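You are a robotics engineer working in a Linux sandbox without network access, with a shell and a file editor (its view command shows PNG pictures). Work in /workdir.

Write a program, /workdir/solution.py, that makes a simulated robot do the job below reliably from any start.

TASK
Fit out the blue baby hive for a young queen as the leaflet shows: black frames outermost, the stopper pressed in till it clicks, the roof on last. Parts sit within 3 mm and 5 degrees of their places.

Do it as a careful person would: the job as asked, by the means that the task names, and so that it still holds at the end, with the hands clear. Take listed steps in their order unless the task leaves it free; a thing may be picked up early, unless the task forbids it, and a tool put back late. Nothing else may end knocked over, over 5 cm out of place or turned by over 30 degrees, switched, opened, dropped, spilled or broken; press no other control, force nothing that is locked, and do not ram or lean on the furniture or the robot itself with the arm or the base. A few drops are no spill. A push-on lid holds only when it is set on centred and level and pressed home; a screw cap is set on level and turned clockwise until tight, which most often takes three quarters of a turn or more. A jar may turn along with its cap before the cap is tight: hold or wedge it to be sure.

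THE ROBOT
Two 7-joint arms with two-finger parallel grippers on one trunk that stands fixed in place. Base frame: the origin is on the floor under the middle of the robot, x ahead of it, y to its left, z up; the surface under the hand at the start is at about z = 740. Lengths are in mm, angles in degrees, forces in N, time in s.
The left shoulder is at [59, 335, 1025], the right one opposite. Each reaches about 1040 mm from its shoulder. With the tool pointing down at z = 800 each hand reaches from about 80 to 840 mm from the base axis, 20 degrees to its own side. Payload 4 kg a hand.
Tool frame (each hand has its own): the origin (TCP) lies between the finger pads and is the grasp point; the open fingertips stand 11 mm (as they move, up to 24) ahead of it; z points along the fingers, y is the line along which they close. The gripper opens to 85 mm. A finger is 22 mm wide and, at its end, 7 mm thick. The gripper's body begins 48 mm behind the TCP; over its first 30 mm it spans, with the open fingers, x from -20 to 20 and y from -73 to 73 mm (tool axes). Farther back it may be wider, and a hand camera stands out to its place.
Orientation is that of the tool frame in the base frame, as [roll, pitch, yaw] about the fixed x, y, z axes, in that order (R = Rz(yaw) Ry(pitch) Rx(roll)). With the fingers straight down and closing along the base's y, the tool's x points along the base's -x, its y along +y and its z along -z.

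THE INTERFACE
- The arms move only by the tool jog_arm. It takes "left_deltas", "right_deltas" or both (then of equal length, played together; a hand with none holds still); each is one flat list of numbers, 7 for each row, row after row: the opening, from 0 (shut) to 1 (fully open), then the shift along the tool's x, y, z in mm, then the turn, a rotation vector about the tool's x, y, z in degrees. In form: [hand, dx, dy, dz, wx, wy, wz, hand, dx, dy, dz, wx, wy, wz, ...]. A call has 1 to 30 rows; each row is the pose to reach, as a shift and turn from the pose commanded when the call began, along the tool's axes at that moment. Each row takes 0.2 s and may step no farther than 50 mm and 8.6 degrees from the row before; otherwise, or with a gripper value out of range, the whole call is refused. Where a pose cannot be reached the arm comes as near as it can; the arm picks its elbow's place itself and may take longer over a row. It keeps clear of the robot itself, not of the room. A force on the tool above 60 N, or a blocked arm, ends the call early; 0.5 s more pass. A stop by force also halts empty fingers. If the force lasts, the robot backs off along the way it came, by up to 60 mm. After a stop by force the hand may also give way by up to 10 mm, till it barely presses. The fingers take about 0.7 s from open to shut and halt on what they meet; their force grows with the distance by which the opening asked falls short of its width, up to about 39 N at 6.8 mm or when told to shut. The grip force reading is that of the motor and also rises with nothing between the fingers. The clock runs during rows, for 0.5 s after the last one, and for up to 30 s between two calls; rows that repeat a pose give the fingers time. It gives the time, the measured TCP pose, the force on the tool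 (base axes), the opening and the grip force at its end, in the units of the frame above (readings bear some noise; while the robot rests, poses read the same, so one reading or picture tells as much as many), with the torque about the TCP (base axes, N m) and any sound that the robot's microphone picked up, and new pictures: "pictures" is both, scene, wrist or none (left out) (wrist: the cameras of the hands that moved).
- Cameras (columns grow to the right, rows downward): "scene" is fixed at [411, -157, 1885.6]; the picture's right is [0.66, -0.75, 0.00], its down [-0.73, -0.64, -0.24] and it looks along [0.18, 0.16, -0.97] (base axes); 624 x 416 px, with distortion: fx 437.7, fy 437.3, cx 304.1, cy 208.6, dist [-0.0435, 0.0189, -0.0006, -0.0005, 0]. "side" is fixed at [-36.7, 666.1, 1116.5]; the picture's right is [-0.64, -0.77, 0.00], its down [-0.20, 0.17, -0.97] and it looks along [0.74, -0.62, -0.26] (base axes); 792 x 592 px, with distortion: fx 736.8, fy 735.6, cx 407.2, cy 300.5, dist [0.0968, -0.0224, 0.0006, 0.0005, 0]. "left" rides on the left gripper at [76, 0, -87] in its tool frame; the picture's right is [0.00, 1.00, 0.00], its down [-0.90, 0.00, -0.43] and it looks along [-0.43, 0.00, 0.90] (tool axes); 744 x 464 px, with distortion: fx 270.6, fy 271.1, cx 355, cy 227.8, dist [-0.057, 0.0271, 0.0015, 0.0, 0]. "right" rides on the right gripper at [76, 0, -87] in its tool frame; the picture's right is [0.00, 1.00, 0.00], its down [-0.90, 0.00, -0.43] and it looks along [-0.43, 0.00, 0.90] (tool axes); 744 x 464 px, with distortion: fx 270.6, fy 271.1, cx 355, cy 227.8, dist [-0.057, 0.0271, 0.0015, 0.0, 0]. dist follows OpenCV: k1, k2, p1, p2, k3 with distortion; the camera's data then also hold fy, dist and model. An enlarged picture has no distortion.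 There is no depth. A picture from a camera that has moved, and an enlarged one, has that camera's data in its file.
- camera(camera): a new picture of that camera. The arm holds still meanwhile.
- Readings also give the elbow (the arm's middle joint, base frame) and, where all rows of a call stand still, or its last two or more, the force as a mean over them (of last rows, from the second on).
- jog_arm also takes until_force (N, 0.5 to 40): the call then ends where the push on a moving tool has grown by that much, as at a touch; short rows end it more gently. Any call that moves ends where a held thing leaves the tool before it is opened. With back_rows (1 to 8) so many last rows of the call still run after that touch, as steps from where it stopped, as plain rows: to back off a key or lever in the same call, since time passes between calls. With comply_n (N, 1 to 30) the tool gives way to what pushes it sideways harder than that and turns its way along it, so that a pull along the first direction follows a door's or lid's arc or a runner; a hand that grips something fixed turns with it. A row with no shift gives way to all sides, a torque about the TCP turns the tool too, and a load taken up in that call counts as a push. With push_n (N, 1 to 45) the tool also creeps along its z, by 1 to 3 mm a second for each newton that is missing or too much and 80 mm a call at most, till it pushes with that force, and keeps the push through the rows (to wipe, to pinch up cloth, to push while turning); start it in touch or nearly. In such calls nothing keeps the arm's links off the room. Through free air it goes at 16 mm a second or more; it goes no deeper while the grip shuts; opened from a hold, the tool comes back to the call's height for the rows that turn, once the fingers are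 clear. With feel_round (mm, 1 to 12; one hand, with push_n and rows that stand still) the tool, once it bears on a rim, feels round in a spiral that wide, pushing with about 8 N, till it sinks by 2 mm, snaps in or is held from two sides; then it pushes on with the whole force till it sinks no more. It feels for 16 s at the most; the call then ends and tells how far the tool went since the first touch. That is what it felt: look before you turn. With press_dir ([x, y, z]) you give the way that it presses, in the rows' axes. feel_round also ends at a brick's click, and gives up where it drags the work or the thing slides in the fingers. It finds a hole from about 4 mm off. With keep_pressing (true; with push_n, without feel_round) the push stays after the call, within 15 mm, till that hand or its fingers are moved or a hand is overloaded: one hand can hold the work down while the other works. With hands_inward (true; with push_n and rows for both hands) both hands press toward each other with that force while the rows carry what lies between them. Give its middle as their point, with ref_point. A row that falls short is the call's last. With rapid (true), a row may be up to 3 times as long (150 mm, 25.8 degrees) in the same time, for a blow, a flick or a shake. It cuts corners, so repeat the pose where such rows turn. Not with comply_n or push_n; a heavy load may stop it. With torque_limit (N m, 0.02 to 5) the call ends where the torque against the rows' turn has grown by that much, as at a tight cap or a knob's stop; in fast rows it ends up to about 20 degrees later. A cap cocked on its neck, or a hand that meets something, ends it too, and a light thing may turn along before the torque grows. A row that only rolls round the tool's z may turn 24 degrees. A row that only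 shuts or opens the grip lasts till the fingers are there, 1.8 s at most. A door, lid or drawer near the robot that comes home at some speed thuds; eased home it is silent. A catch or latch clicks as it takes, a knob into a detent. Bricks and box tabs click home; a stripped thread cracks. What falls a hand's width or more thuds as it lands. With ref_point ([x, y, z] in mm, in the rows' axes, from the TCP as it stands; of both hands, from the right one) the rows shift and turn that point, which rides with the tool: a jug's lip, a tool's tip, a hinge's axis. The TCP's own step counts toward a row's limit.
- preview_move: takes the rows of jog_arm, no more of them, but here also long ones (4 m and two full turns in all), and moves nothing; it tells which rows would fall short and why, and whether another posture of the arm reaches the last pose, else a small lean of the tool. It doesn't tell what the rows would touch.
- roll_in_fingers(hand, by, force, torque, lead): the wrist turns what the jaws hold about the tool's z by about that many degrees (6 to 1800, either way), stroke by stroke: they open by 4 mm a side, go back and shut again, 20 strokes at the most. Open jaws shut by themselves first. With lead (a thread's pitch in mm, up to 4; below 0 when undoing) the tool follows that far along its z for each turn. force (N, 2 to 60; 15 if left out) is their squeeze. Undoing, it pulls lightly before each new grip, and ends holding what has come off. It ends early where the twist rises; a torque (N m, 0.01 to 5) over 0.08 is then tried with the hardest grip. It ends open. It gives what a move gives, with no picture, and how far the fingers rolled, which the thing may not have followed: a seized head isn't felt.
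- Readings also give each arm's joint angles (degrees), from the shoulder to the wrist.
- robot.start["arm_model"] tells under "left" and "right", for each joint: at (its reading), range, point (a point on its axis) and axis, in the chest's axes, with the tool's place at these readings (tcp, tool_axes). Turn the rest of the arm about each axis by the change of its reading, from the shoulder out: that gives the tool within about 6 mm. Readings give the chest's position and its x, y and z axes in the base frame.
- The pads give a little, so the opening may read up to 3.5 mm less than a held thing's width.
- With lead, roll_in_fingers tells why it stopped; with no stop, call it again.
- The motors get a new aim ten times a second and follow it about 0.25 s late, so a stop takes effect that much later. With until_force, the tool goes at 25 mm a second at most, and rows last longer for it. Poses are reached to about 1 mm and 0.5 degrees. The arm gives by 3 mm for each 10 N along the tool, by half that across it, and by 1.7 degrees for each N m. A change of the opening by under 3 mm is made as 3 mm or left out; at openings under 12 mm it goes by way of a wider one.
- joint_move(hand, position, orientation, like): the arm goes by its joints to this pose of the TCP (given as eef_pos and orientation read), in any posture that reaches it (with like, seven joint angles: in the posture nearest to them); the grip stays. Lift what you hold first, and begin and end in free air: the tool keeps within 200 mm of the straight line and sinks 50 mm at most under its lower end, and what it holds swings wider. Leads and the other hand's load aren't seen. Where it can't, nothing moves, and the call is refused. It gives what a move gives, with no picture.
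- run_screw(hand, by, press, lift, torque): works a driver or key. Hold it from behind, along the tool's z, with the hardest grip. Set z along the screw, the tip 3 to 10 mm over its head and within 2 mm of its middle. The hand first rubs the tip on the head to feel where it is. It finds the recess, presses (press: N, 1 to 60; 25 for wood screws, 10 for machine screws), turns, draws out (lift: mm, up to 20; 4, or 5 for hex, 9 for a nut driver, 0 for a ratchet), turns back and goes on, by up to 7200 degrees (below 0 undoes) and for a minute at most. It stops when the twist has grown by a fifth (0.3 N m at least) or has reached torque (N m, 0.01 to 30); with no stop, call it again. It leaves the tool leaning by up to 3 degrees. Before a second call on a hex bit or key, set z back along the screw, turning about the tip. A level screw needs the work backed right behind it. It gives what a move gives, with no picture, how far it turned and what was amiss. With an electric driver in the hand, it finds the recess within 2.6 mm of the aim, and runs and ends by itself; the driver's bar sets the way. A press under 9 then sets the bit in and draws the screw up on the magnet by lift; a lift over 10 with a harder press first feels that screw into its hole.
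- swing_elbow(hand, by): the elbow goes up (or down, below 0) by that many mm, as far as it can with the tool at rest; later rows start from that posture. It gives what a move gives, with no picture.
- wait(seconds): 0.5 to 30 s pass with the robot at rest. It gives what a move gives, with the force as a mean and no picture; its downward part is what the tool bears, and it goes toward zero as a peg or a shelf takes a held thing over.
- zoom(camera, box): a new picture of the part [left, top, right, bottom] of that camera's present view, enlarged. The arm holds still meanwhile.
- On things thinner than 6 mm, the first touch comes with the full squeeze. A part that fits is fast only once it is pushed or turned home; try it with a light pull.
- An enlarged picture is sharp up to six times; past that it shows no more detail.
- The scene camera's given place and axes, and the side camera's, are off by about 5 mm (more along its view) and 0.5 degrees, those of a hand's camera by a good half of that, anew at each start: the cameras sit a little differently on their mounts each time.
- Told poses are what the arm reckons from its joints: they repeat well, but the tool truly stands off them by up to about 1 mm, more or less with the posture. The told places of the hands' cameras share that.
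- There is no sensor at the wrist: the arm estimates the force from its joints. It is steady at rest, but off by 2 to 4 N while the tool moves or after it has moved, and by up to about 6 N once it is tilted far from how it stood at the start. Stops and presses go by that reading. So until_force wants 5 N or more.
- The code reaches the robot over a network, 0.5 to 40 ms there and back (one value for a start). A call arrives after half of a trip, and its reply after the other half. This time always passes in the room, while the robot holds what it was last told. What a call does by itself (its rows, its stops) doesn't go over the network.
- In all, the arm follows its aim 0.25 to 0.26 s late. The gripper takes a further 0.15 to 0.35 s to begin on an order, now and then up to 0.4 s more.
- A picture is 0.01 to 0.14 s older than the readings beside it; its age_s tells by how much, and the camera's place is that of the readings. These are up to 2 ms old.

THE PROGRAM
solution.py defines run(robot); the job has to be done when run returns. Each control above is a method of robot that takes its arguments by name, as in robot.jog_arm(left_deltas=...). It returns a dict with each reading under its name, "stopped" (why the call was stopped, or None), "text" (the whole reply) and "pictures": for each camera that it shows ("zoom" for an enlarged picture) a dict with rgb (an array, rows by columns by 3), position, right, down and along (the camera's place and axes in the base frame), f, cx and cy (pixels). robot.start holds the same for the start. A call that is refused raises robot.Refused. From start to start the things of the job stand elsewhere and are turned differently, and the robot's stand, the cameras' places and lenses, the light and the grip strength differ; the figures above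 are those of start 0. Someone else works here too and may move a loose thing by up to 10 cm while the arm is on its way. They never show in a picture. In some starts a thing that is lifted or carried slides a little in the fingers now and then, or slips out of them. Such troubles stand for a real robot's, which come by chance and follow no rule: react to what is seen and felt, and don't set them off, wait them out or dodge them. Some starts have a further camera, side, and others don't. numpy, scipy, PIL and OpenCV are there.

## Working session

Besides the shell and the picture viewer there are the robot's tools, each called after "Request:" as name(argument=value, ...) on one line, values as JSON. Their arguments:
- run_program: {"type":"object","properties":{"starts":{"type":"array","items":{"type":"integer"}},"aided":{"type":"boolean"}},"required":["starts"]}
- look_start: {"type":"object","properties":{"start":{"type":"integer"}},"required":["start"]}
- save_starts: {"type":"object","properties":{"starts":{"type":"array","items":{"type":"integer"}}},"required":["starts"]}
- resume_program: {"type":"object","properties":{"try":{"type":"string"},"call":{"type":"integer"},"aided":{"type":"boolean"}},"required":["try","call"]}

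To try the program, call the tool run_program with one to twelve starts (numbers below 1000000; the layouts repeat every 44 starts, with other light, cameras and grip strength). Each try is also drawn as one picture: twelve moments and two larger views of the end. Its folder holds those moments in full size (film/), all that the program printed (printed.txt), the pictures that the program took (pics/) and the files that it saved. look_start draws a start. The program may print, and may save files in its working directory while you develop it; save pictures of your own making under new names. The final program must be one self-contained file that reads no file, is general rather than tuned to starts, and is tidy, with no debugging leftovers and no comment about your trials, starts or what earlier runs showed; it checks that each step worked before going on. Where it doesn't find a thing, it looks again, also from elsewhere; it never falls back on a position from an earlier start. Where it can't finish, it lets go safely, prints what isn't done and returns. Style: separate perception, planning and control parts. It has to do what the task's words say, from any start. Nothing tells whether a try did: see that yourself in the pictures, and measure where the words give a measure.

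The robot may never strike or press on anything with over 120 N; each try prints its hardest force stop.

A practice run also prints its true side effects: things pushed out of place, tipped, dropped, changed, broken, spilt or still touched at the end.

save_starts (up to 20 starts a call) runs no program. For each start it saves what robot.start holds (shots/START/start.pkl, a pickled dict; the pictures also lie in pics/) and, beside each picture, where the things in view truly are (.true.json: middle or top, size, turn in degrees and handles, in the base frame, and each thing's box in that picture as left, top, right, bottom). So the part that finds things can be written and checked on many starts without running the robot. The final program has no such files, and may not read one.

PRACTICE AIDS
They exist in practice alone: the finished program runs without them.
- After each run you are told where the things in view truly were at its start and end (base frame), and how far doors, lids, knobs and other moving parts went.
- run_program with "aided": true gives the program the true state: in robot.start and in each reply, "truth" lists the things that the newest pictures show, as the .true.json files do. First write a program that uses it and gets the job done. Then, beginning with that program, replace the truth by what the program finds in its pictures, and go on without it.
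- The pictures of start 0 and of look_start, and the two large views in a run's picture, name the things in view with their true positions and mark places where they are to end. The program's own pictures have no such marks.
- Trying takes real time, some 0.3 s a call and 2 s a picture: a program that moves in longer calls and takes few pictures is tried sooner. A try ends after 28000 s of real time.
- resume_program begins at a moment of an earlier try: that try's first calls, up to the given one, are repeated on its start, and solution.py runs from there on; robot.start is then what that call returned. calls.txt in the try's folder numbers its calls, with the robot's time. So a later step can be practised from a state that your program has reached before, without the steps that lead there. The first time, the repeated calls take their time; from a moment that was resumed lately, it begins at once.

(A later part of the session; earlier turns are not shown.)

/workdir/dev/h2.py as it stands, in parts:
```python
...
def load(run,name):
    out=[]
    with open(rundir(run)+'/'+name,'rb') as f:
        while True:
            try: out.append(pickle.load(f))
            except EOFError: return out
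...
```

View /workdir/runs/043_start214/film.png

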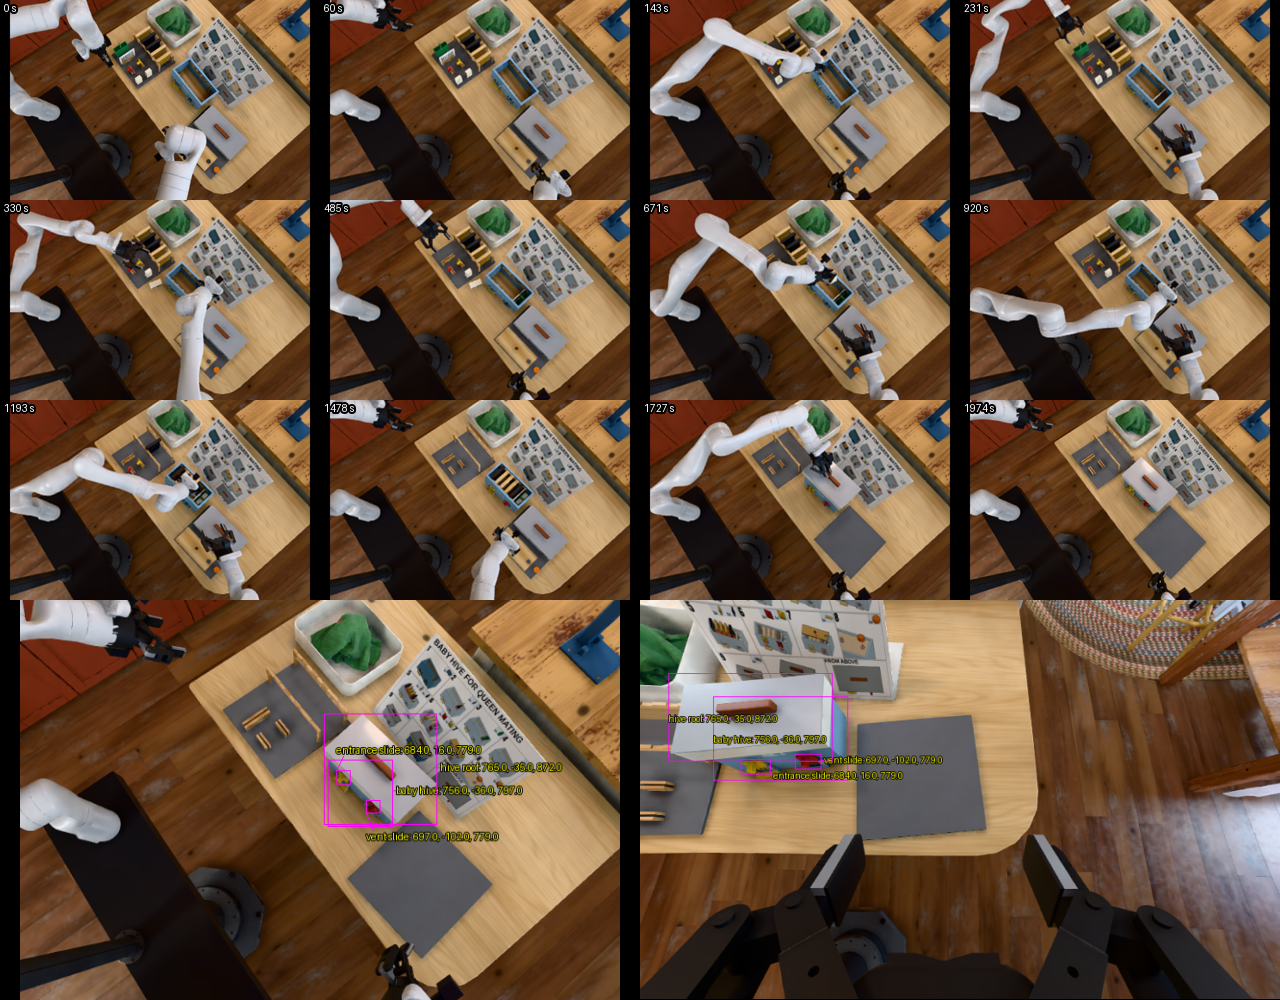

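```bash
cd /workdir; sed -n 1625,1668p runs/043_start214/log.txt | cut -c1-260; echo ...; sed -n 1696,1750p runs/043_start214/log.txt | cut -c1-260; cat dev/hooks.py
```

```text
c1063 v367 track roof True ['0.64/0.95/824', '0.67/1.00/2000'] 
c1063 v367   sense roof [-0.29 -2.59 19.04  0.42  0.19 -0.46] bias [ 1.49  2.41  0.11  0.15  0.14 -0.2 ] hold [10.4 -0.7 64.7 | 179.7 -49.8 -179.9]
   .c1064 jog_a r t1680 [769.4, -46.6, 925.7] w 18.0 38.3 F [0.3, 1.1, -5.8] q [4, 83, -100, 2, 50, 93, 84] {'until_force': 6.0}  {'right hand out of reach, approached as far as the arm can': 'row 1 (row 1: joint 4 at its end (1 is at the shoulder); short by 3
c1064 v367    res roof False [-2.7   0.04  0.94] [ 0.22 -0.33 -0.38]
c1066 v369 track hive True ['0.83/0.86/1256'] [772.6 -36.3 739.1 | 0.1 -0.1 -84.7]
c1066 v369 track roof True ['0.74/0.95/824', '0.71/0.99/2004'] 
c1066 v369   sense roof [-0.63 -2.53 18.72  0.38  0.06 -0.52] bias [ 1.49  2.41  0.11  0.15  0.14 -0.2 ] hold [10.9 -0.6 64.8 | 179.8 -49.9 -179.8]
   .c1067 jog_a r t1682 [770.3, -47.1, 924.7] w 18.0 37.6 F [-0.3, 1.9, -5.7] q [4, 83, -100, 1, 50, 93, 85] {'until_force': 6.0}  {'right hand out of reach, approached as far as the arm can': 'row 1 (row 1: joint 4 at its end (1 is at the shoulder); short by 
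c1067 v369    res roof False [-1.52  0.02 -0.26] [ 0.21 -0.49 -0.67]
c1069 v371 track hive True ['0.84/0.86/1252'] [772.5 -36.3 739.1 | 0.1 -0.1 -84.7]
c1069 v371 track roof True ['0.71/0.95/824', '0.78/0.99/2004'] 
c1069 v371   sense roof [ 0.03 -1.62 18.07  0.34  0.12 -0.57] bias [ 1.48  2.41  0.11  0.15  0.14 -0.2 ] hold [10.7 -0.7 64.5 | 179.5 -50.0 -179.7]
   .c1070 jog_a r t1683 [769.8, -47.1, 924.7] w 18.0 37.7 F [-0.2, 1.9, -6.0] q [4, 83, -100, 1, 50, 94, 85] {'until_force': 6.0}  
c1070 v371    res roof True [-2.27 -0.3   0.05] [ 0.04 -0.21 -0.41]
   .c1071 jog_a r t1686 [769.2, -47.2, 907.8] w 18.0 37.8 F [3.1, 2.4, -2.0] q [1, 85, -100, 8, 49, 90, 83] {'until_force': 9.0}  
c1071 v371    res roof False [-2.76 -0.81  2.21] [ 0.35 -0.3  -0.27]
   .c1072 jog_a r t1688 [769.3, -47.3, 907.8] w 23.5 0.1 F [-1.4, 1.7, -3.4] q [2, 85, -100, 7, 49, 90, 84]   
   .c1073 jog_a r t1690 [751.7, -47.4, 951.3] w 23.5 0.1 F [-0.5, 2.4, -3.5] q [-4, 82, -99, 22, 48, 87, 75]   
   .c1074 jog_a r t1692 [751.7, -47.4, 951.3] w 85.2 0.0 F [-0.5, 2.4, -3.5] q [-4, 82, -99, 22, 48, 87, 75]   
   .c1075 jog_a r t1693 [752.1, -131.3, 948.9] w 85.2 0.1 F [0.0, 4.1, -1.8] q [-13, 87, -103, 21, 41, 92, 83]   
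   .c1076 jog_a r t1694 [743.9, -129.7, 1002.1] w 85.2 0.1 F [0.6, 2.1, -2.9] q [-13, 83, -106, 21, 43, 94, 78]   
   .c1077 joint r t1696 [748.1, -130.3, 1002.2] w 85.2 0.0 F [-0.2, 3.1, -1.9] q [-10, 83, -114, 15, 51, 97, 79]   
   .c1078 jog_a r t1697 [764.6, -130.7, 948.4] w 85.2 0.0 F [-0.9, 2.4, -2.8] q [-5, 85, -121, 2, 60, 100, 89]   {'right hand out of reach, approached as far as the arm can': 'row 4 (row 4: joint 4 at its end (1 is at the shoulder); short by 11.0 mm and 0.0 de
   .c1080 jog_a r t1699 [715.8, -142.2, 948.4] w 85.2 0.0 F [-0.1, 1.7, -2.5] q [-18, 95, -128, 40, 64, 92, 69]   
   .c1081 jog_a r t1700 [715.7, -142.2, 948.9] w 85.2 0.1 F [-0.2, 1.7, -2.7] q [-18, 95, -128, 40, 64, 92, 69]   
c1083 v374 track hive True ['0.82/0.80/1204'] [770.2 -36.1 739.2 | 0.1 -0.1 -84.3]
c1083 v374 inspect roof True [ 1.83 -2.77  0.22 -0.48  0.16 -0.04]
! inspect True roof [ 1.83 -2.77  0.22 -0.48  0.16 -0.04]
c1083 v374 plan roof L any w18.0 ax1 cost 12.7 skew0 open32 [763.3 5.1 908.6 | 179.5 -44.9 -84.0] (array([ 0., -0., -0.]), array([ 0., -0., -0.])) cpu 1.0
! plan L any w18.0 ax1 cost 12.7 skew0 open32
   .c1084 jog_a r t1703 [715.6, -141.4, 1001.3] w 85.2 0.1 F [0.1, 2.8, -2.7] q [-17, 89, -127, 36, 62, 94, 68]   
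   .c1085 joint r t1710 [500.0, -410.5, 1149.5] w 85.2 0.0 F [0.5, 5.3, 0.5] q [-82, 46, -125, 106, 66, 74, -46]   
   .c1086 jog_a r t1711 [500.3, -410.1, 1150.0] w 85.2 0.1 F [0.3, 5.0, 0.2] q [-82, 46, -125, 106, 66, 74, -46]   
   .c1087 jog_a l t1714 [683.0, -2.4, 950.8] w 85.2 0.0 F [-2.3, 1.2, -0.5] q [-1, 53, -26, 62, 153, -55, -96]   
   .c1088 jog_a l t1714 [682.8, -2.3, 950.3] w 85.2 0.0 F [-2.3, 1.2, -0.5] q [-1, 53, -26, 62, 153, -55, -96]   
c1089 v375 confirm roof True [767.2 -38.0 842.4 | -0.4 0.1 -84.3] 0.38/0.98/1352
   .c1090 jog_a l t1716 [762.1, 4.7, 949.3] w 85.2 0.0 F [-1.5, 0.8, -0.3] q [6, 65, -11, 33, 145, -73, -98]   
   .c1091 jog_a l t1717 [762.0, 4.9, 949.4] w 85.2 0.0 F [-1.6, 0.8, -0.5] q [6, 65, -11, 33, 145, -73, -98]   
c1092 v376 confirm roof True [767.2 -38.0 842.4 | -0.4 0.1 -84.3] 0.41/0.98/936
   .c1093 jog_a l t1719 [762.0, 5.0, 949.4] w 31.5 0.1 F [-1.6, 0.9, -0.4] q [6, 65, -11, 33, 145, -73, -98]   
   .c1094 jog_a l t1722 [762.5, 4.9, 909.4] w 31.5 0.2 F [-0.5, 1.9, 1.2] q [6, 66, -11, 36, 144, -69, -94] {'until_force': 6.0}  
   .c1095 jog_a l t1723 [762.5, 4.9, 909.6] w 18.0 38.2 F [-0.7, 1.7, 1.0] q [6, 66, -11, 37, 144, -69, -94]   
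   .c1096 jog_a l t1725 [762.2, 5.1, 934.1] w 18.0 38.6 F [-1.6, -0.1, -4.6] q [6, 65, -10, 34, 144, -71, -97]   
c1096 v376    res roof True [-1.26  0.15  0.35] [0.13 0.15 0.02]
...
   .c1118 jog_a l t1780 [500.5, 409.9, 1150.3] w 85.2 0.1 F [0.5, 1.0, -1.9] q [-83, 45, -124, 106, 64, 71, -45]   
   .c1119 jog_a l t1784 [635.9, 189.8, 951.3] w 85.2 0.1 F [-0.7, 1.6, -1.9] q [-56, 95, -96, 108, 81, 25, 12]   
   .c1120 jog_a l t1785 [636.0, 189.8, 951.3] w 85.2 0.0 F [-0.7, 1.6, -1.8] q [-56, 95, -96, 108, 81, 25, 12]   
   .c1121 jog_a r t1790 [757.2, -51.3, 957.1] w 18.0 38.3 F [-0.8, 2.3, -1.2] q [-2, 78, -32, 15, 151, -90, -89]   
c1121 v379    res roof True [ 0.83 -0.54  0.3 ] [-0.03  0.11 -0.12]
   .c1122 jog_a r t1791 [765.6, -50.5, 946.5] w 18.0 38.2 F [0.1, 2.0, -1.6] q [1, 84, -31, 1, 151, -96, -92]   {'right hand out of reach, approached as far as the arm can': 'row 2 (row 2: joint 4 at its end (1 is at the shoulder); short by 7.0 mm and 0.0 degr
c1122 v379    res roof False [-5.71 -0.09  4.42] [-0.03  0.11 -0.22]
c1124 v381 track hive True ['0.85/0.88/1544'] [770.4 -36.0 739.4 | 0.1 0.0 -84.2]
c1124 v381 track roof True ['0.56/0.91/796', '0.61/1.00/2000'] 
c1124 v381   sense roof [-0.89 -4.95 43.    0.12 -0.18 -0.48] bias [ 1.5   2.39  0.11  0.15  0.14 -0.2 ] hold [14.9 -0.7 61.1 | -179.6 -60.2 179.8]
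   .c1125 jog_a r t1793 [766.8, -51.0, 943.8] w 18.0 37.8 F [0.1, 1.7, -2.4] q [1, 84, -31, 1, 151, -96, -92] {'until_force': 6.0}  {'right hand out of reach, approached as far as the arm can': 'row 2 (row 2: joint 4 at its end (1 is at the shoulder); short by
c1125 v381    res roof False [-3.64 -0.21  3.27] [-0.25 -0.29 -0.54]
c1127 v383 track hive True ['0.85/0.89/1548'] [770.3 -36.0 739.5 | 0.1 0.1 -84.2]
c1127 v383 track roof True ['0.59/0.92/792', '0.62/0.99/2004'] 
c1127 v383   sense roof [-0.17 -3.9  40.23  0.25 -0.53 -0.61] bias [ 1.5   2.39  0.11  0.15  0.14 -0.2 ] hold [15.1 -0.4 60.9 | -179.7 -60.4 180.0]
   .c1128 jog_a r t1795 [767.0, -50.7, 941.8] w 18.0 38.3 F [0.4, 1.4, -3.5] q [0, 84, -31, 3, 150, -94, -91] {'until_force': 6.0}  {'right hand out of reach, approached as far as the arm can': 'row 1 (row 1: joint 4 at its end (1 is at the shoulder); short by
c1128 v383    res roof False [-3.43  0.42  1.31] [-0.17 -0.57 -0.54]
c1130 v385 track hive True ['0.84/0.89/1540'] [770.3 -35.9 739.5 | 0.1 0.1 -84.2]
c1130 v385 track roof True ['0.60/0.91/792', '0.67/0.99/1992'] 
c1130 v385   sense roof [-0.81 -3.29 38.61  0.38 -0.13 -0.5 ] bias [ 1.5   2.39  0.11  0.15  0.14 -0.2 ] hold [15.1 -0.7 60.7 | -180.0 -60.3 -179.8]
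   .c1131 jog_a r t1796 [766.9, -50.8, 940.9] w 18.0 38.2 F [0.1, 2.0, -4.1] q [0, 84, -31, 2, 150, -95, -91] {'until_force': 6.0}  {'right hand out of reach, approached as far as the arm can': 'row 1 (row 1: joint 4 at its end (1 is at the shoulder); short by
c1131 v385    res roof False [-3.45  0.27  0.68] [-0.19 -0.4  -0.5 ]
   .c1132 jog_a r t1802 [768.4, -52.0, 920.5] w 18.0 37.8 F [-0.8, 3.3, -3.5] q [1, 86, -19, 1, 138, -95, -90] {'until_force': 6.0}  
c1132 v385    res roof True [-2.34 -0.68 -0.64] [ 0.07 -0.02 -0.6 ]
c1134 v387 track hive True ['0.86/0.87/1244'] [770.3 -35.9 739.6 | 0.1 -0.0 -84.2]
c1134 v387 track roof True ['0.64/0.92/756', '0.61/0.99/1956'] 
c1134 v387   sense roof [ 0.39 -2.2  17.12 -0.04  0.04 -0.56] bias [ 1.5   2.39  0.11  0.15  0.14 -0.2 ] hold [15.4 -0.9 60.8 | 179.9 -60.4 -179.7]
   .c1135 jog_a r t1804 [768.4, -51.9, 920.7] w 18.0 37.3 F [-0.8, 3.3, -3.4] q [1, 86, -19, 1, 138, -95, -90] {'until_force': 6.0}  
c1135 v387    res roof True [-2.14 -0.51 -0.68] [ 0.03  0.05 -0.56]
c1137 v389 track hive True ['0.87/0.87/1244'] [770.2 -36.0 739.5 | 0.1 -0.0 -84.2]
c1137 v389 track roof True ['0.63/0.91/760', '0.65/0.98/1956'] 
c1137 v389   sense roof [ 0.29 -1.97 17.5   0.05 -0.1  -0.61] bias [ 1.5   2.4   0.11  0.15  0.14 -0.2 ] hold [15.6 -0.9 60.7 | -179.9 -60.5 -179.8]
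   .c1138 jog_a r t1806 [768.4, -51.9, 920.7] w 18.0 37.8 F [-0.7, 3.2, -3.5] q [1, 86, -19, 1, 138, -95, -90] {'until_force': 6.0}  
c1138 v389    res roof True [-1.93 -0.49 -0.51] [-0.09 -0.06 -0.61]
c1140 v391 track hive True ['0.86/0.86/1248'] [770.2 -36.1 739.4 | 0.1 -0.1 -84.2]
c1140 v391 track roof True ['0.62/0.91/772', '0.67/0.99/1968'] 
c1140 v391   sense roof [ 0.33 -2.04 17.2   0.01  0.19 -0.62] bias [ 1.5   2.39  0.1   0.15  0.14 -0.2 ] hold [15.3 -0.8 61.1 | -179.9 -60.3 -179.8]
   .c1141 jog_a r t1808 [768.4, -51.7, 922.2] w 18.0 38.0 F [-0.9, 3.0, -4.0] q [1, 86, -19, 1, 138, -95, -90] {'until_force': 6.0}  
c1141 v391    res roof True [-1.92 -0.33  0.7 ] [ 0.2  -0.05 -0.71]
c1143 v393 track hive True ['0.85/0.87/1252'] [770.3 -36.1 739.4 | 0.1 -0.1 -84.2]
c1143 v393 track roof True ['0.62/0.92/800', '0.69/0.99/1956'] 
c1143 v393   sense roof [ 0.21 -1.76 18.31  0.04  0.26 -0.75] bias [ 1.5   2.39  0.1   0.15  0.14 -0.2 ] hold [15.1 -1.1 61.5 | -180.0 -60.2 -179.7]
   .c1144 jog_a r t1810 [768.4, -51.7, 922.0] w 18.0 37.6 F [-0.9, 3.0, -3.9] q [1, 86, -19, 1, 138, -95, -90] {'until_force': 6.0}  
c1144 v393    res roof True [-1.73 -0.38  0.1 ] [ 0.26 -0.02 -0.75]
c1144 v393 lower roof 0.0
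   .c1145 jog_a r t1812 [768.2, -51.5, 904.2] w 18.0 38.0 F [1.2, 3.3, -2.5] q [1, 87, -11, 2, 131, -95, -89] {'until_force': 6.0}  
c1145 v393    res roof True [-2.13 -0.17  1.3 ] [ 0.25  0.08 -0.57]
   .c1146 jog_a r t1813 [768.3, -52.0, 904.2] w 23.5 0.1 F [-0.2, 3.1, -2.6] q [1, 87, -11, 1, 131, -95, -89]   
   .c1147 jog_a r t1815 [755.4, -52.7, 948.4] w 23.5 0.1 F [-1.4, 2.7, -4.2] q [1, 76, 3, 18, 117, -93, -83]   
   .c1148 jog_a r t1818 [755.5, -52.7, 948.3] w 85.2 0.2 F [-1.4, 2.7, -4.2] q [1, 76, 3, 18, 117, -93, -83]   
   .c1149 jog_a r t1819 [753.9, -131.0, 948.0] w 85.2 0.1 F [-1.8, 2.4, -3.2] q [-5, 77, 4, 16, 116, -99, -81]   
   .c1150 jog_a r t1820 [762.6, -131.8, 947.8] w 85.2 0.0 F [-0.5, 1.1, -3.8] q [-5, 82, 4, 4, 115, -101, -88]   {'right hand out of reach, approached as far as the arm can': 'row 1 (row 1: joint 4 at its end (1 is at the shoulder); short by 11.0 mm and 0.0 de
   .c1152 jog_a r t1822 [713.5, -141.5, 947.8] w 85.2 0.1 F [1.0, 1.8, -1.9] q [-5, 66, 6, 40, 117, -94, -68]   
   .c1153 jog_a r t1823 [713.7, -141.5, 947.6] w 85.2 0.0 F [1.0, 2.0, -1.9] q [-5, 66, 6, 40, 117, -94, -68]   
c1155 v396 track hive True ['0.83/0.83/1204'] [770.4 -36.2 739.2 | 0.2 -0.1 -84.2]
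# ---------------- development hooks ----------------
import pickle, time, os, traceback
np.set_printoptions(suppress=True, linewidth=220, precision=2)
DEV = dict(n=0, calls=0, views=[], truth={}, t0=time.process_time())
def P(M): return '[%.1f %.1f %.1f | %.1f %.1f %.1f]' % (*M[:3, 3], *Rotation.from_matrix(M[:3, :3]).as_euler('xyz', degrees=True))
def log(*a): print('c%d v%d' % (DEV['calls'], DEV['n']), *a)
class Spy:
    def __init__(s, r): s.r = r; s.start = r.start; s.Refused = r.Refused
    def __getattr__(s, name):
        f = getattr(s.r, name)
        def g(**kw):
            r = f(**kw)
            DEV['calls'] += 1
            for t in r.get('truth', []) or []: DEV['truth'].setdefault(t['name'], []).append((DEV['calls'], t))
            DEV['last_truth'] = r.get('truth')
            if name not in ('zoom', 'camera', 'preview_move'):
                h = kw.get('hand') or ('left' if 'left_deltas' in kw else 'right')
                extra = {k: v for k, v in r.items() if not k.startswith(('left_', 'right_', 'chest')) and 'joints allow' not in k and k not in ('text', 't', 'pictures', 'stopped', 'truth')}
                print('   .c%d' % DEV['calls'], name[:5], h[0], 't%.0f' % r['t'], r[h + '_eef_pos'], 'w', r[h + '_gripper_width'], r[h + '_gripper_force'], 'F', r[h + '_ft_force'], 'q', [round(x) for x in r[h + '_joint angles']], {k: v for k, v in kw.items() if k in ('until_force', 'push_n')} or '', r['stopped'] or '', extra or '')
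            return r
        return g
_look = Arm.look
def look(s, points=None):
    v = _look(s, points); DEV['n'] += 1; v.n = DEV['n']; v.hand = s.hand
    v.rec = dict(n=v.n, call=DEV['calls'], hand=s.hand, jpg=cv2.imencode('.jpg', v.image.astype(np.uint8), [cv2.IMWRITE_JPEG_QUALITY, 96, cv2.IMWRITE_JPEG_SAMPLING_FACTOR, cv2.IMWRITE_JPEG_SAMPLING_FACTOR_444])[1], told=v.told, pose=v.pose.copy(), f=v.focal, c=v.principal, tools=[(a.pose, a.width) for a in (s, s.partner)], truth=DEV.get('last_truth'), before=snapshot(), after=None)
    DEV['views'].append((v.rec, v)); flush(4); return v
Arm.look = look
def shape_name(sh): return [k for k, x in globals().items() if x is sh and k.isupper()][0]
def snapshot():
    job = DEV.get('job')
    return [(t.name, shape_name(t.shape), t.pose.copy()) for t in job.scene.known()] if job else []
def mark(views):
    for v in views:
        if hasattr(v, 'rec'): v.rec['after'] = snapshot(); v.rec['pose_after'] = v.pose.copy()
def flush(keep):
    while len(DEV['views']) > keep:
        rec, v = DEV['views'].pop(0)
        with open('views.pkl', 'ab') as f: pickle.dump(rec, f)
def dev_run(robot, main):
    import sys
    out = sys.stdout; sys.stdout = open('log.txt', 'w', buffering=1)
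    try: main(Spy(robot))
    except Exception: traceback.print_exc(file=sys.stdout); traceback.print_exc(file=out, limit=-3)
    finally:
        flush(0); log('cpu', time.process_time() - DEV['t0']); sys.stdout.close(); sys.stdout = out
        print(''.join(l for l in open('log.txt') if l.startswith(('!', 'Not done', 'Done')))[-DEV.get('tail', 900):])
```

```bash
cd /workdir; cat src/g_plan.py
```

```text
# ======================================================================
# Planning
# ======================================================================

SHORTEST_STRETCH, LONGEST_STRETCH, FULL_STRETCH = 320.0, 715.0, 730.0
FULL_OPENING = 85.3
LIKED_POSTURE = (-45.0, 40.0, -70.0, 110.0, 85.0, 45.0, -75.0)
JOINT_MARGINS = np.array([13.0, 13.0, 13.0, 2.0, 13.0, 13.0, 13.0])
TRUNK_FRONT, TRUNK_TOP = 215.0, 815.0
EASY_LEAN, EASY_HEADING = 65.0, 115.0
HAND_ROOMS = (5.0, 3.0)
OVERHANG_DEPTH = 20.0
SAFE_MISS = 2.1
SOFT_SQUEEZES = np.r_[0.9, 0.9, 0.9, 1.0, 1.0, 1.1, 1.2, 1.3, np.arange(1.5, 4.5, 0.3)]
NO_PICK = 1000.0


def tool_turn(heading, tilt):
    """A tool with its camera on top, the fingers leaning towards the heading by the tilt."""
    return turn("z", heading) @ turn("y", -tilt) @ turn("x", 180)


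class Chain:
    """The kinematics of one arm."""

    def __init__(self, model, chest):
        self.rest, self.limits = np.array(model["at"]), np.array(model["range"])
        self.points = apply(chest, model["point"])
        self.axes = unit(np.array(model["axis"])) @ chest[:3, :3].T
        self.tool = chest @ pose(nearest_rotation(np.transpose(model["tool_axes"])), model["tcp"])
        self.shoulder, self.wrist = self.points[1], apply(inv(self.tool), self.points[5])

    def stretch(self, tool):
        """Distance from shoulder to wrist at a pose of the tool."""
        return np.linalg.norm(apply(tool, self.wrist) - self.shoulder)

    def drawn_in(self, tool):
        """A pose moved level towards the shoulder, as far as it lies out of reach."""
        x, y, z = apply(tool, self.wrist) - self.shoulder
        excess = max(0.0, np.hypot(x, y) - np.sqrt(max(FULL_STRETCH ** 2 - z ** 2, 1.0)))
        return shift(*(-excess * unit(np.array([x, y])))) @ tool

    def forward(self, angles):
        turns = Rotation.from_rotvec(self.axes * (angles - self.rest)[:, None], degrees=True)
        link, points, axes = np.eye(4), [], []
        for rotation, point, axis in zip(turns.as_matrix(), self.points, self.axes):
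            points.append(apply(link, point))
            axes.append(link[:3, :3] @ axis)
            link = link @ pose(rotation, point - rotation @ point)
        return link @ self.tool, np.array(points), np.array(axes)

    def solve(self, target):
        """Joint angles for a pose of the tool, near the liked ones and clear of their limits."""
        angles = np.array(LIKED_POSTURE)
        for count in range(80):
            tool, points, axes = self.forward(angles)
            error = np.r_[(target[:3, 3] - tool[:3, 3]) / 300,
                          Rotation.from_matrix(target[:3, :3] @ tool[:3, :3].T).as_rotvec()]
            jacobian = np.r_[np.cross(axes, tool[:3, 3] - points).T / 300, axes.T]
            inverse = jacobian.T @ np.linalg.inv(jacobian @ jacobian.T + 1e-3 * np.eye(6))
            step = np.degrees(inverse @ error)
            if count < 60:
                step += 0.3 * (np.eye(7) - inverse @ jacobian) @ (LIKED_POSTURE - angles)
            step *= min(1.0, 15 / max(abs(step).max(), 1e-9))
            angles = np.clip(angles + step, self.limits[:, 0] + JOINT_MARGINS, self.limits[:, 1] - JOINT_MARGINS)
        return angles

    def reaches(self, target):
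        x, _, z = apply(target, self.wrist)
        return (x > TRUNK_FRONT or z > TRUNK_TOP) and max(gap(self.forward(self.solve(target))[0], target)) < 2


@dataclass(frozen=True, eq=False)
class Grip:
    """A way to hold a part: the tool's pose in it, its width there, and how poor the hold is.

    A soft part must not be squeezed.
    """
    tool: np.ndarray
    width: float
    cost: float = 0.0
    soft: bool = False

    @property
    def approach_opening(self):
        return min(self.width + 14, FULL_OPENING)

    @property
    def release_opening(self):
        return max(self.width + 5, 13)

    @property
    def closings(self):
        """The openings to ask for, one after another, till the jaws hold."""
        return self.width - SOFT_SQUEEZES if self.soft else [0.0]

    def centred(self, hold):
        """A part's pose in the tool, squared up and centred as the jaws do it."""
        pinch = apply(self.tool, (0, 0, finger_reach(self.width) - 5))
        level = Rotation.from_rotvec(np.cross(hold[:3, :3] @ self.tool[:3, 1], (0, 1, 0))).as_matrix()
        rotation = level @ hold[:3, :3]
        return pose(rotation, apply(hold, pinch) * (1, 0, 1) - rotation @ pinch)

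    def play(self, slide, swing):
        """The spread of a held part that may slide between the pads and swing about their line."""
        across = abs(self.tool[:3, 1])
        return np.r_[0.8 * across + slide * (1 - across), swing * across + 0.8 * (1 - across)]

    def twinned(self, twin):
        return replace(self, tool=twin @ self.tool)


def top_grips(corner, width, tilts=(40, 35, 45, 30, 50), heading=90.0, soft=False):
    """Grips from above with the pads' lowest corner at a point, the best tilt first."""
    from_corner = shift(11, 0, -finger_reach(width))
    return [Grip(shift(*corner) @ tool_turn(heading, tilt) @ from_corner, width, 0.5 * rank, soft)
            for rank, tilt in enumerate(tilts)]


def face_grips(shape, axis, low, high, soft):
    """Grips, from all sides, on the two faces of a shape that lie at these places along an axis."""
    across, plane, width = np.eye(3)[axis], np.delete(np.eye(3), axis, axis=0), high - low
    ranges = [np.arange(first + 0.5, last, 1.5) for first, last in zip(plane @ shape.low, plane @ shape.high)]
    cells = np.array(list(product(*ranges))) @ plane

    def filled(*levels):
        return np.array([shape.distance(cells + level * across) < 0 for level in levels])

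    blocked = filled(*(level for out in (0.6, 4, 8, 12) for level in (low - out, high + out))).any(0)
    faces, blocked = cells[filled(low + 0.3, high - 0.3).all(0) & ~blocked], cells[blocked]
    middle = (low + high) / 2 * across
    for angle in np.radians(np.arange(0, 360, 15) if len(faces) else []):
        ahead = (np.cos(angle), np.sin(angle)) @ plane
        rotation = np.c_[np.cross(across, ahead), across, ahead]
        (xs, _, zs), (blocked_xs, _, blocked_zs) = (faces @ rotation).T, (blocked @ rotation).T
        best = {}
        for x, depth in product(np.arange(xs.min() - 7, xs.max() + 7, 1.0), (10, 20)):
            under = abs(xs - x) < 11
            tip = min(zs[under].min(initial=1e3) + depth,
                      blocked_zs[abs(blocked_xs - x) < 12.8].min(initial=1e3) - 2)
            under &= zs < tip
            if under.sum() < 16:
                continue
            lever = np.linalg.norm(faces[under].mean(0) + middle - shape.centre)
            cost = 600 / under.sum() + 0.1 * lever + 0.8 * abs(xs[under].mean() - x)
            key = round(x / 12), depth
            best[key] = min(best.get(key, (np.inf,)), (cost, x, tip))
        for (cost, x, tip), roll in product(set(best.values()), (0, 180)):
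            tool = pose(rotation, middle) @ shift(x, 0, tip - finger_reach(width)) @ turn("z", roll)
            yield Grip(tool, width, cost, soft)


@lru_cache(maxsize=None)
def any_grips(shape, soft):
    """Grips on all pairs of opposite faces that fit between the jaws, the best first."""
    bodies = [solid.corners for solid in shape.solids] + [shape.corners]
    spans = {(axis, corners[:, axis].min(), corners[:, axis].max())
             for corners in bodies for axis in range(3) if np.ptp(corners[:, axis]) <= 72}
    grips = [grip for span in sorted(spans) for grip in face_grips(shape, *span, soft)]
    return sorted(grips, key=lambda grip: grip.cost)


@dataclass(eq=False)
class Step:
    """One line of the leaflet, with the grips that can set the part in its place.

    Gates are offsets from the place at which the part is aligned on its way there.
    """
    part: Thing
    grips: list
    base: Thing
    place: np.ndarray
    gates: tuple

    def target(self, offset=(0.0, 0.0, 0.0)):
        return self.base.pose @ shift(*offset) @ self.place

    def within(self, tolerance):
        """Whether the part's middle is within so many mm and degrees of its place."""
        middle = shift(*self.part.shape.centre)
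        return any(np.less(gap(self.target() @ middle, self.part.pose @ twin @ middle), tolerance).all()
                   for twin in self.part.twins())


def leaflet(scene):
    """The steps of the job, in their order."""
    def over(*heights):
        return tuple((0.0, 0.0, height) for height in heights)

    hive, black = scene.hive, scene.black_frames
    steps = [Step(scene.excluder, top_grips((0, 0, 80), 4), hive, shift(74.2, 0, 10), over(130, 111)),
             Step(scene.feeder, top_grips((-4, 0, 84), 6, (40, 45, 35, 50), 0), hive,
                  shift(99.5, 0, 10), ((-3, 0, 130), (-3, 0, 111), (-0.5, 0, 56)))]
    steps += [Step(fondant, top_grips((0, 0, 60), 21, soft=True), scene.feeder, shift(0, 22 * side, 3),
                   ((-1, 3 * side, 127), (0, side, 73)))
              for fondant, side in zip(scene.fondants, (1, -1))]
    steps += [Step(frame, top_grips((0, 0, 74), 18), hive, shift(x, 0, 21.8), over(118, 24))
              for frame, x in zip([black[0], *scene.comb_frames, black[1]], NOTCH_X)]
    steps += [Step(slide, top_grips((0, -23, 37), 12, (40, 35, 45, 30, 50, 60)), hive,
                   shift(x, -65.4, 12), ((0, -12, 128), (0, -4, 41), (0, 0, 34)))
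              for slide, x in zip((scene.entrance, scene.vent), both(GUIDE_X))]
    return steps + [
        Step(scene.cover, top_grips((0, 0, 7.5), 16, (35, 30, 40, 25, 45)), hive,
             shift(z=106.8), over(34, 14)),
        Step(scene.stopper, top_grips((0, 0, 8), 32, (30, 25, 35, 40, 45)), scene.cover,
             upright(FEED_HOLE_X, 0, 0.6, 35), over(34, 12)),
        Step(scene.roof, top_grips((0, 0, 41.5), 18, (10, 20, 30, 40, 50, 60), 180), hive,
             shift(z=103), over(37, 18))]


def plan_feeder_pose(step, blocks):
    """Where to slide the feeder for it and its blocks to lie nearest to their places; None if no need."""
    places = [(step.part, np.eye(4))] + [(each.part, each.place) for each in blocks]
    misses = np.array([apply(inv(step.target() @ place), part.middle()) - part.shape.centre
                       for part, place in places])
    goal = step.target((misses[0, 0] - (misses[:, 0].min() + misses[:, 0].max()) / 2, 0, 0))
    if np.linalg.norm(misses[:, :2], axis=1).max() > SAFE_MISS and gap(step.part.pose, goal)[0] > 0.5:
        return goal
    return None


def gripper_at(tool, opening):
    return Thing("gripper", gripper_shape(round(opening)), tool)


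def raised(chain, tool, carried, height):
    """The pose over a tool's at which the things that move with it are above a height."""
    return chain.drawn_in(shift(z=max(0.0, height - min(map(lowest, carried)))) @ tool)


def release_height(tool, openings, obstacles, margin=1.2):
    """By how much a tool has to stay above a pose for its fingers to clear the obstacles."""
    for height in np.arange(0.0, 70.0):
        grippers = [gripper_at(shift(z=height) @ tool, opening) for opening in openings]
        if all(clearance(gripper, obstacles) >= margin for gripper in grippers):
            return height
    return 70.0


def strain(chain, tools, spare=0.0):
    """By how many mm the worst of some poses lies outside an arm's easy reach."""
    stretches = [chain.stretch(tool) for tool in tools]
    return max(0.0, spare + max(max(stretches) - LONGEST_STRETCH, SHORTEST_STRETCH - min(stretches)))


def easiest_grip(chain, grips, poses, obstacles):
    """The first grip that is clear at the first of a part's poses and reaches them all."""
    def cost(grip):
        tools = [part_pose @ grip.tool for part_pose in poses]
        room = clearance(gripper_at(tools[0], grip.approach_opening), obstacles)
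        return strain(chain, tools) + 20 * max(0.0, 2.0 - room)

    return min(grips, key=cost)


def wall_grip(scene, chain, side, goal):
    """A grip by which an arm can slide the hive by the end wall on its side; None if there is no room."""
    hive = scene.hive
    obstacles = [thing for thing in scene.known() if thing is not hive]
    grips = top_grips((-121.0 * side, 0, 98), 10) + top_grips((-121.0 * side, 0, 108.5), 10, (15, 25, 35, 45))
    grip = easiest_grip(chain, grips, [hive.pose, goal], obstacles)
    return grip if clearance(gripper_at(hive.pose @ grip.tool, grip.approach_opening), obstacles) > 0 else None


def near_origin(hive, origin):
    return bool(gap(hive.pose, origin)[0] < 45)


def plan_hive_pose(scene, steps, chains, origin):
    """The pose nearest to the hive's present one at which the arms reach all places.

    It stays near the hive's origin, clear of the other things and no farther back than it was.
    """
    hive, demands = scene.hive, []
    places = {step.part: step.place for step in leaflet(scene)}
    for step, chain in zip(steps, chains):
        place = places.get(step.base, np.eye(4)) @ shift(*step.gates[0]) @ step.place
        tools = [grip.tool for grip in step.grips]
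        demands.append((chain, np.array([apply(place @ tool, chain.wrist) for tool in tools]),
                        np.array([chain.stretch(step.part.pose @ tool) for tool in tools])))

    def cost(trial):
        needs = [np.maximum(np.linalg.norm(apply(trial, wrists) - chain.shoulder, axis=1), picks).min()
                 for chain, wrists, picks in demands]
        distance, angle = gap(hive.pose, trial)
        return sum(max(0.0, need - LONGEST_STRETCH) for need in needs) + 0.03 * distance + 0.08 * angle

    fixed = [other for other in scene.others(hive) if clearance(hive, [other]) > -3]
    grasps = [gripper_at(step.part.pose @ step.grips[0].tool, step.grips[0].approach_opening)
              for step in steps]
    spaces = [(things, min(room, clearance(hive, things))) for things, room in ((fixed, 15), (grasps, 8))]
    back = max(hive.at(origin).box()[:, 0].max(), hive.box()[:, 0].max()) + 3
    offsets = [(x, y) for x, y in product(range(-40, 41, 8), repeat=2) if np.hypot(x, y) <= 40]
    trials = [shift(x, y) @ origin @ turn("z", yaw) for x, y in offsets for yaw in range(-21, 22, 3)]
    for trial in sorted([hive.pose] * near_origin(hive, origin) + trials, key=cost):
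        moved = hive.at(trial)
        if moved.box()[:, 0].max() <= back and all(clearance(moved, things) >= room - 0.5
                                                   for things, room in spaces):
            return trial
    return hive.pose if near_origin(hive, origin) else origin


def hive_moves(scene):
    """Poses, aside or nearer to the robot, to which the hive can be slid for a while."""
    hive, others = scene.hive, scene.others(scene.hive)
    room = min(clearance(hive, others) - 1, 8)

    def clear(ahead, aside):
        halfway, moved = (hive.at(shift(share * ahead, share * aside) @ hive.pose) for share in (0.5, 1))
        on_table = apply(inv(scene.table.pose), moved.box())[:, 0].min() > 0
        return on_table and min(clearance(halfway, others), clearance(moved, others)) > room

    for aside in (0, -30, 30):
        aheads = [ahead for ahead in range(0, -111, -10) if np.hypot(ahead, aside) > 25 and clear(ahead, aside)]
        for ahead in sorted({*aheads[::5], *aheads[-1:]}):
            yield shift(ahead, aside) @ hive.pose
```

```bash
cd /workdir; ls shots | tr '\n' ' '; echo; python3 - <<'E'
import glob,json
rows={}
for d in glob.glob('shots/*'):
    s=int(d.split('/')[1])
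    for f in glob.glob(d+'/pics/*scene*.true.json'):
        T=json.load(open(f))
        T=T if isinstance(T,list) else T.get('things',T)
        for t in T:
            if t['name']=='baby hive': rows[s]=(t['centre'],t['yaw'])
for s,(c,y) in sorted(rows.items(),key=lambda r:-r[1][0][0])[:14]: print(s,s%44,c,y)
print(len(rows), sorted({s%44 for s in rows}))
E
grep -n -i 'roof\|HIVE = \|RIM_Z' src/c_kit.py; sed -n 1,110p src/c_kit.py
```

```text
0 1 10 11 12 13 14 15 16 17 18 19 2 3 4 5 6 7 8 9 
6 6 [767.0, -4.0, 797.0] -90.0
16 16 [764.0, -22.0, 797.0] -89.0
11 11 [757.0, -35.0, 797.0] -91.0
14 14 [752.0, 3.0, 797.0] -80.0
15 15 [751.0, -30.0, 797.0] -75.0
0 0 [741.0, -49.0, 797.0] -99.0
5 5 [736.0, -44.0, 797.0] -81.0
17 17 [735.0, -25.0, 797.0] -102.0
9 9 [734.0, -25.0, 797.0] -107.0
3 3 [729.0, -22.0, 797.0] -102.0
7 7 [721.0, -19.0, 797.0] -66.0
8 8 [718.0, -9.0, 797.0] -82.0
19 19 [718.0, -36.0, 797.0] -73.0
18 18 [716.0, -8.0, 797.0] -90.0
20 [0, 1, 2, 3, 4, 5, 6, 7, 8, 9, 10, 11, 12, 13, 14, 15, 16, 17, 18, 19]
11:RIM_Z = 115.0
25:        solids += [block(both(126), mirrored(side, 53, 63), (0, RIM_Z), "blue"),
26:                   block(mirrored(side, 116, 126), both(53), (0, RIM_Z), "blue"),
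100:def roof_shape():
109:HIVE = hive_shape()
121:ROOF = roof_shape()


# ======================================================================
# The kit and the gripper. Each part's origin is the middle of its foot;
# the hive's x runs to the right along its front wall, its y to the back.
# ======================================================================

TABLE_Z = 740.0
FARTHEST_X = 880.0
BOARD_THICKNESS = 8.0
RIM_Z = 115.0
NOTCH_X = (-95.0, -59.0, -23.0, 13.0, 49.0)
GUIDE_X = 59.0
FEED_HOLE_X = 94.0
RACK_X = (-100.0, -50.0, 0.0, 50.0, 100.0)
RACK_Y = 78.0


def hive_shape():
    solids = [block(both(116), both(53), (0, 10))]
    gaps = [-116.0] + [x + half for x in NOTCH_X for half in both(9.7)] + [65.0]
    posts = ((65.0, 71.7), (76.7, 83.5))
    for side in (-1, 1):
        rail = mirrored(side, 46, 53)
        solids += [block(both(126), mirrored(side, 53, 63), (0, RIM_Z), "blue"),
                   block(mirrored(side, 116, 126), both(53), (0, RIM_Z), "blue"),
                   block((-116, 65), rail, (83, 96.2)),
                   block((83.5, 116), mirrored(side, 45, 53), (10, 60))]
        teeth = [(xs, 96.2, 103) for xs in zip(gaps[::2], gaps[1::2])]
        for (left, right), foot, top in teeth + [(xs, 10, 104) for xs in posts]:
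            solids.append(stack([((left, right), rail, foot), ((left, right), rail, 99),
                                 ((left + 2, right - 2), rail, top)]))
    for x in both(GUIDE_X):
        solids.append(block((x - 27, x + 27), (-71.6, -63), (0, 12)))
        for side in (-1, 1):
            solids += [block((x + side * 21, x + side * 27), (-71.6, -63), (12, 41.5)),
                       block((x + side * 16, x + side * 21), (-71.6, -68), (12, 39.5))]
    solids.append(block((-GUIDE_X - 27, -GUIDE_X + 27), (-85, -71.6), (0, 11), "yellow"))
    return Shape(solids, spacing=4.0)


def comb_board_shape():
    solids = [block(both(140), both(145), (0, BOARD_THICKNESS), "black", bevel=1.5)]
    for side in (-1, 1):
        rail = (RACK_Y + side * 46, RACK_Y + side * 54)
        solids.append(block(both(130), rail, (81, 93.5), "wood"))
        solids += [block(mirrored(end, 122, 130), rail, (8, 81), "wood") for end in (-1, 1)]
        solids.append(block((-45 + side * 2.5, -45 + side * 8.5), (-120, -40), (8, 28), "wood"))
        solids += [block((5, 51), (y + side * 2.5, y + side * 8.5), (8, 26), "wood")
                   for y in (-34, -104)]
    return Shape(solids, spacing=4.0)


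def frame_shape(colour, sheet):
    foot = [(both(6), both(40), 0), (both(9), both(43), 2.2), (both(9), both(43), 7.5)]
    return Shape([block(both(9), both(52), (74.4, 85), colour),
                  block(both(9), (-43, -36), (7.5, 74.4), colour),
                  block(both(9), (36, 43), (7.5, 74.4), colour),
                  stack(foot, colour),
                  block(both(sheet), both(36), (7.5, 74.4))])


def excluder_shape():
    foot = [(both(1.5), both(48), 0), (both(2), both(52), 4), (both(2), both(52), 12)]
    solids = [stack(foot), block(both(2), both(52), (80, 96), "white"),
              block(both(2), both(52), (12, 80))]
    window = ((-40, 12), (-40, 80), (40, 80), (40, 12), (-40, 12))
    return Shape(solids, lines=[np.array([(x, y, z) for y, z in window], float) for x in both(2)])


def feeder_shape():
    solids = [block(both(12), both(41), (0, 3), "green"),
              block(both(12), both(3), (3, 70), "green"),
              block(both(11.2), both(3), (70, 96), "green", bevel=0.6)]
    for side in (-1, 1):
        solids += [block(mirrored(side, 12, 15), both(44), (0, 70), "green"),
                   block(both(12), mirrored(side, 41, 44), (0, 70), "green")]
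    return Shape(solids, spacing=2.5)


def fondant_shape():
    inner, outer = (both(9), both(16)), (both(10.5), both(17.5))
    levels = [(*inner, 0), (*outer, 1.5), (*outer, 70.5), (*inner, 72)]
    return Shape([stack(levels, "cream")], spacing=2.0)


def slide_shape(colour):
    plate = [(both(16), both(1.5), 0), (both(20), both(2), 4.5), (both(20), both(2), 54)]
    return Shape([stack(plate, colour), block(both(6), (-24, -1), (42, 54), colour, bevel=1.0)],
                 spacing=1.5)


def cover_shape():
    hole = ring(11.8, 6, FEED_HOLE_X)
    return Shape([block(both(115), both(52), (0, 6), "wood"),
                  turned([(8, 6), (8, 20.5), (6.5, 22)], "brown")],
                 lines=[np.r_[hole, hole[:1]]])


def roof_shape():
    solids = [block(both(136), both(73), (34, 40), "grey"),
              block(both(50), both(9), (39, 58), "brown", bevel=1.8)]
    for side in (-1, 1):
        solids += [block(both(135.6), mirrored(side, 64.6, 72.6), (0, 34), "grey"),
                   block(mirrored(side, 127.6, 135.6), both(64.6), (0, 34), "grey")]
    return Shape(solids, spacing=4.0)


HIVE = hive_shape()
COMB_BOARD = comb_board_shape()
```

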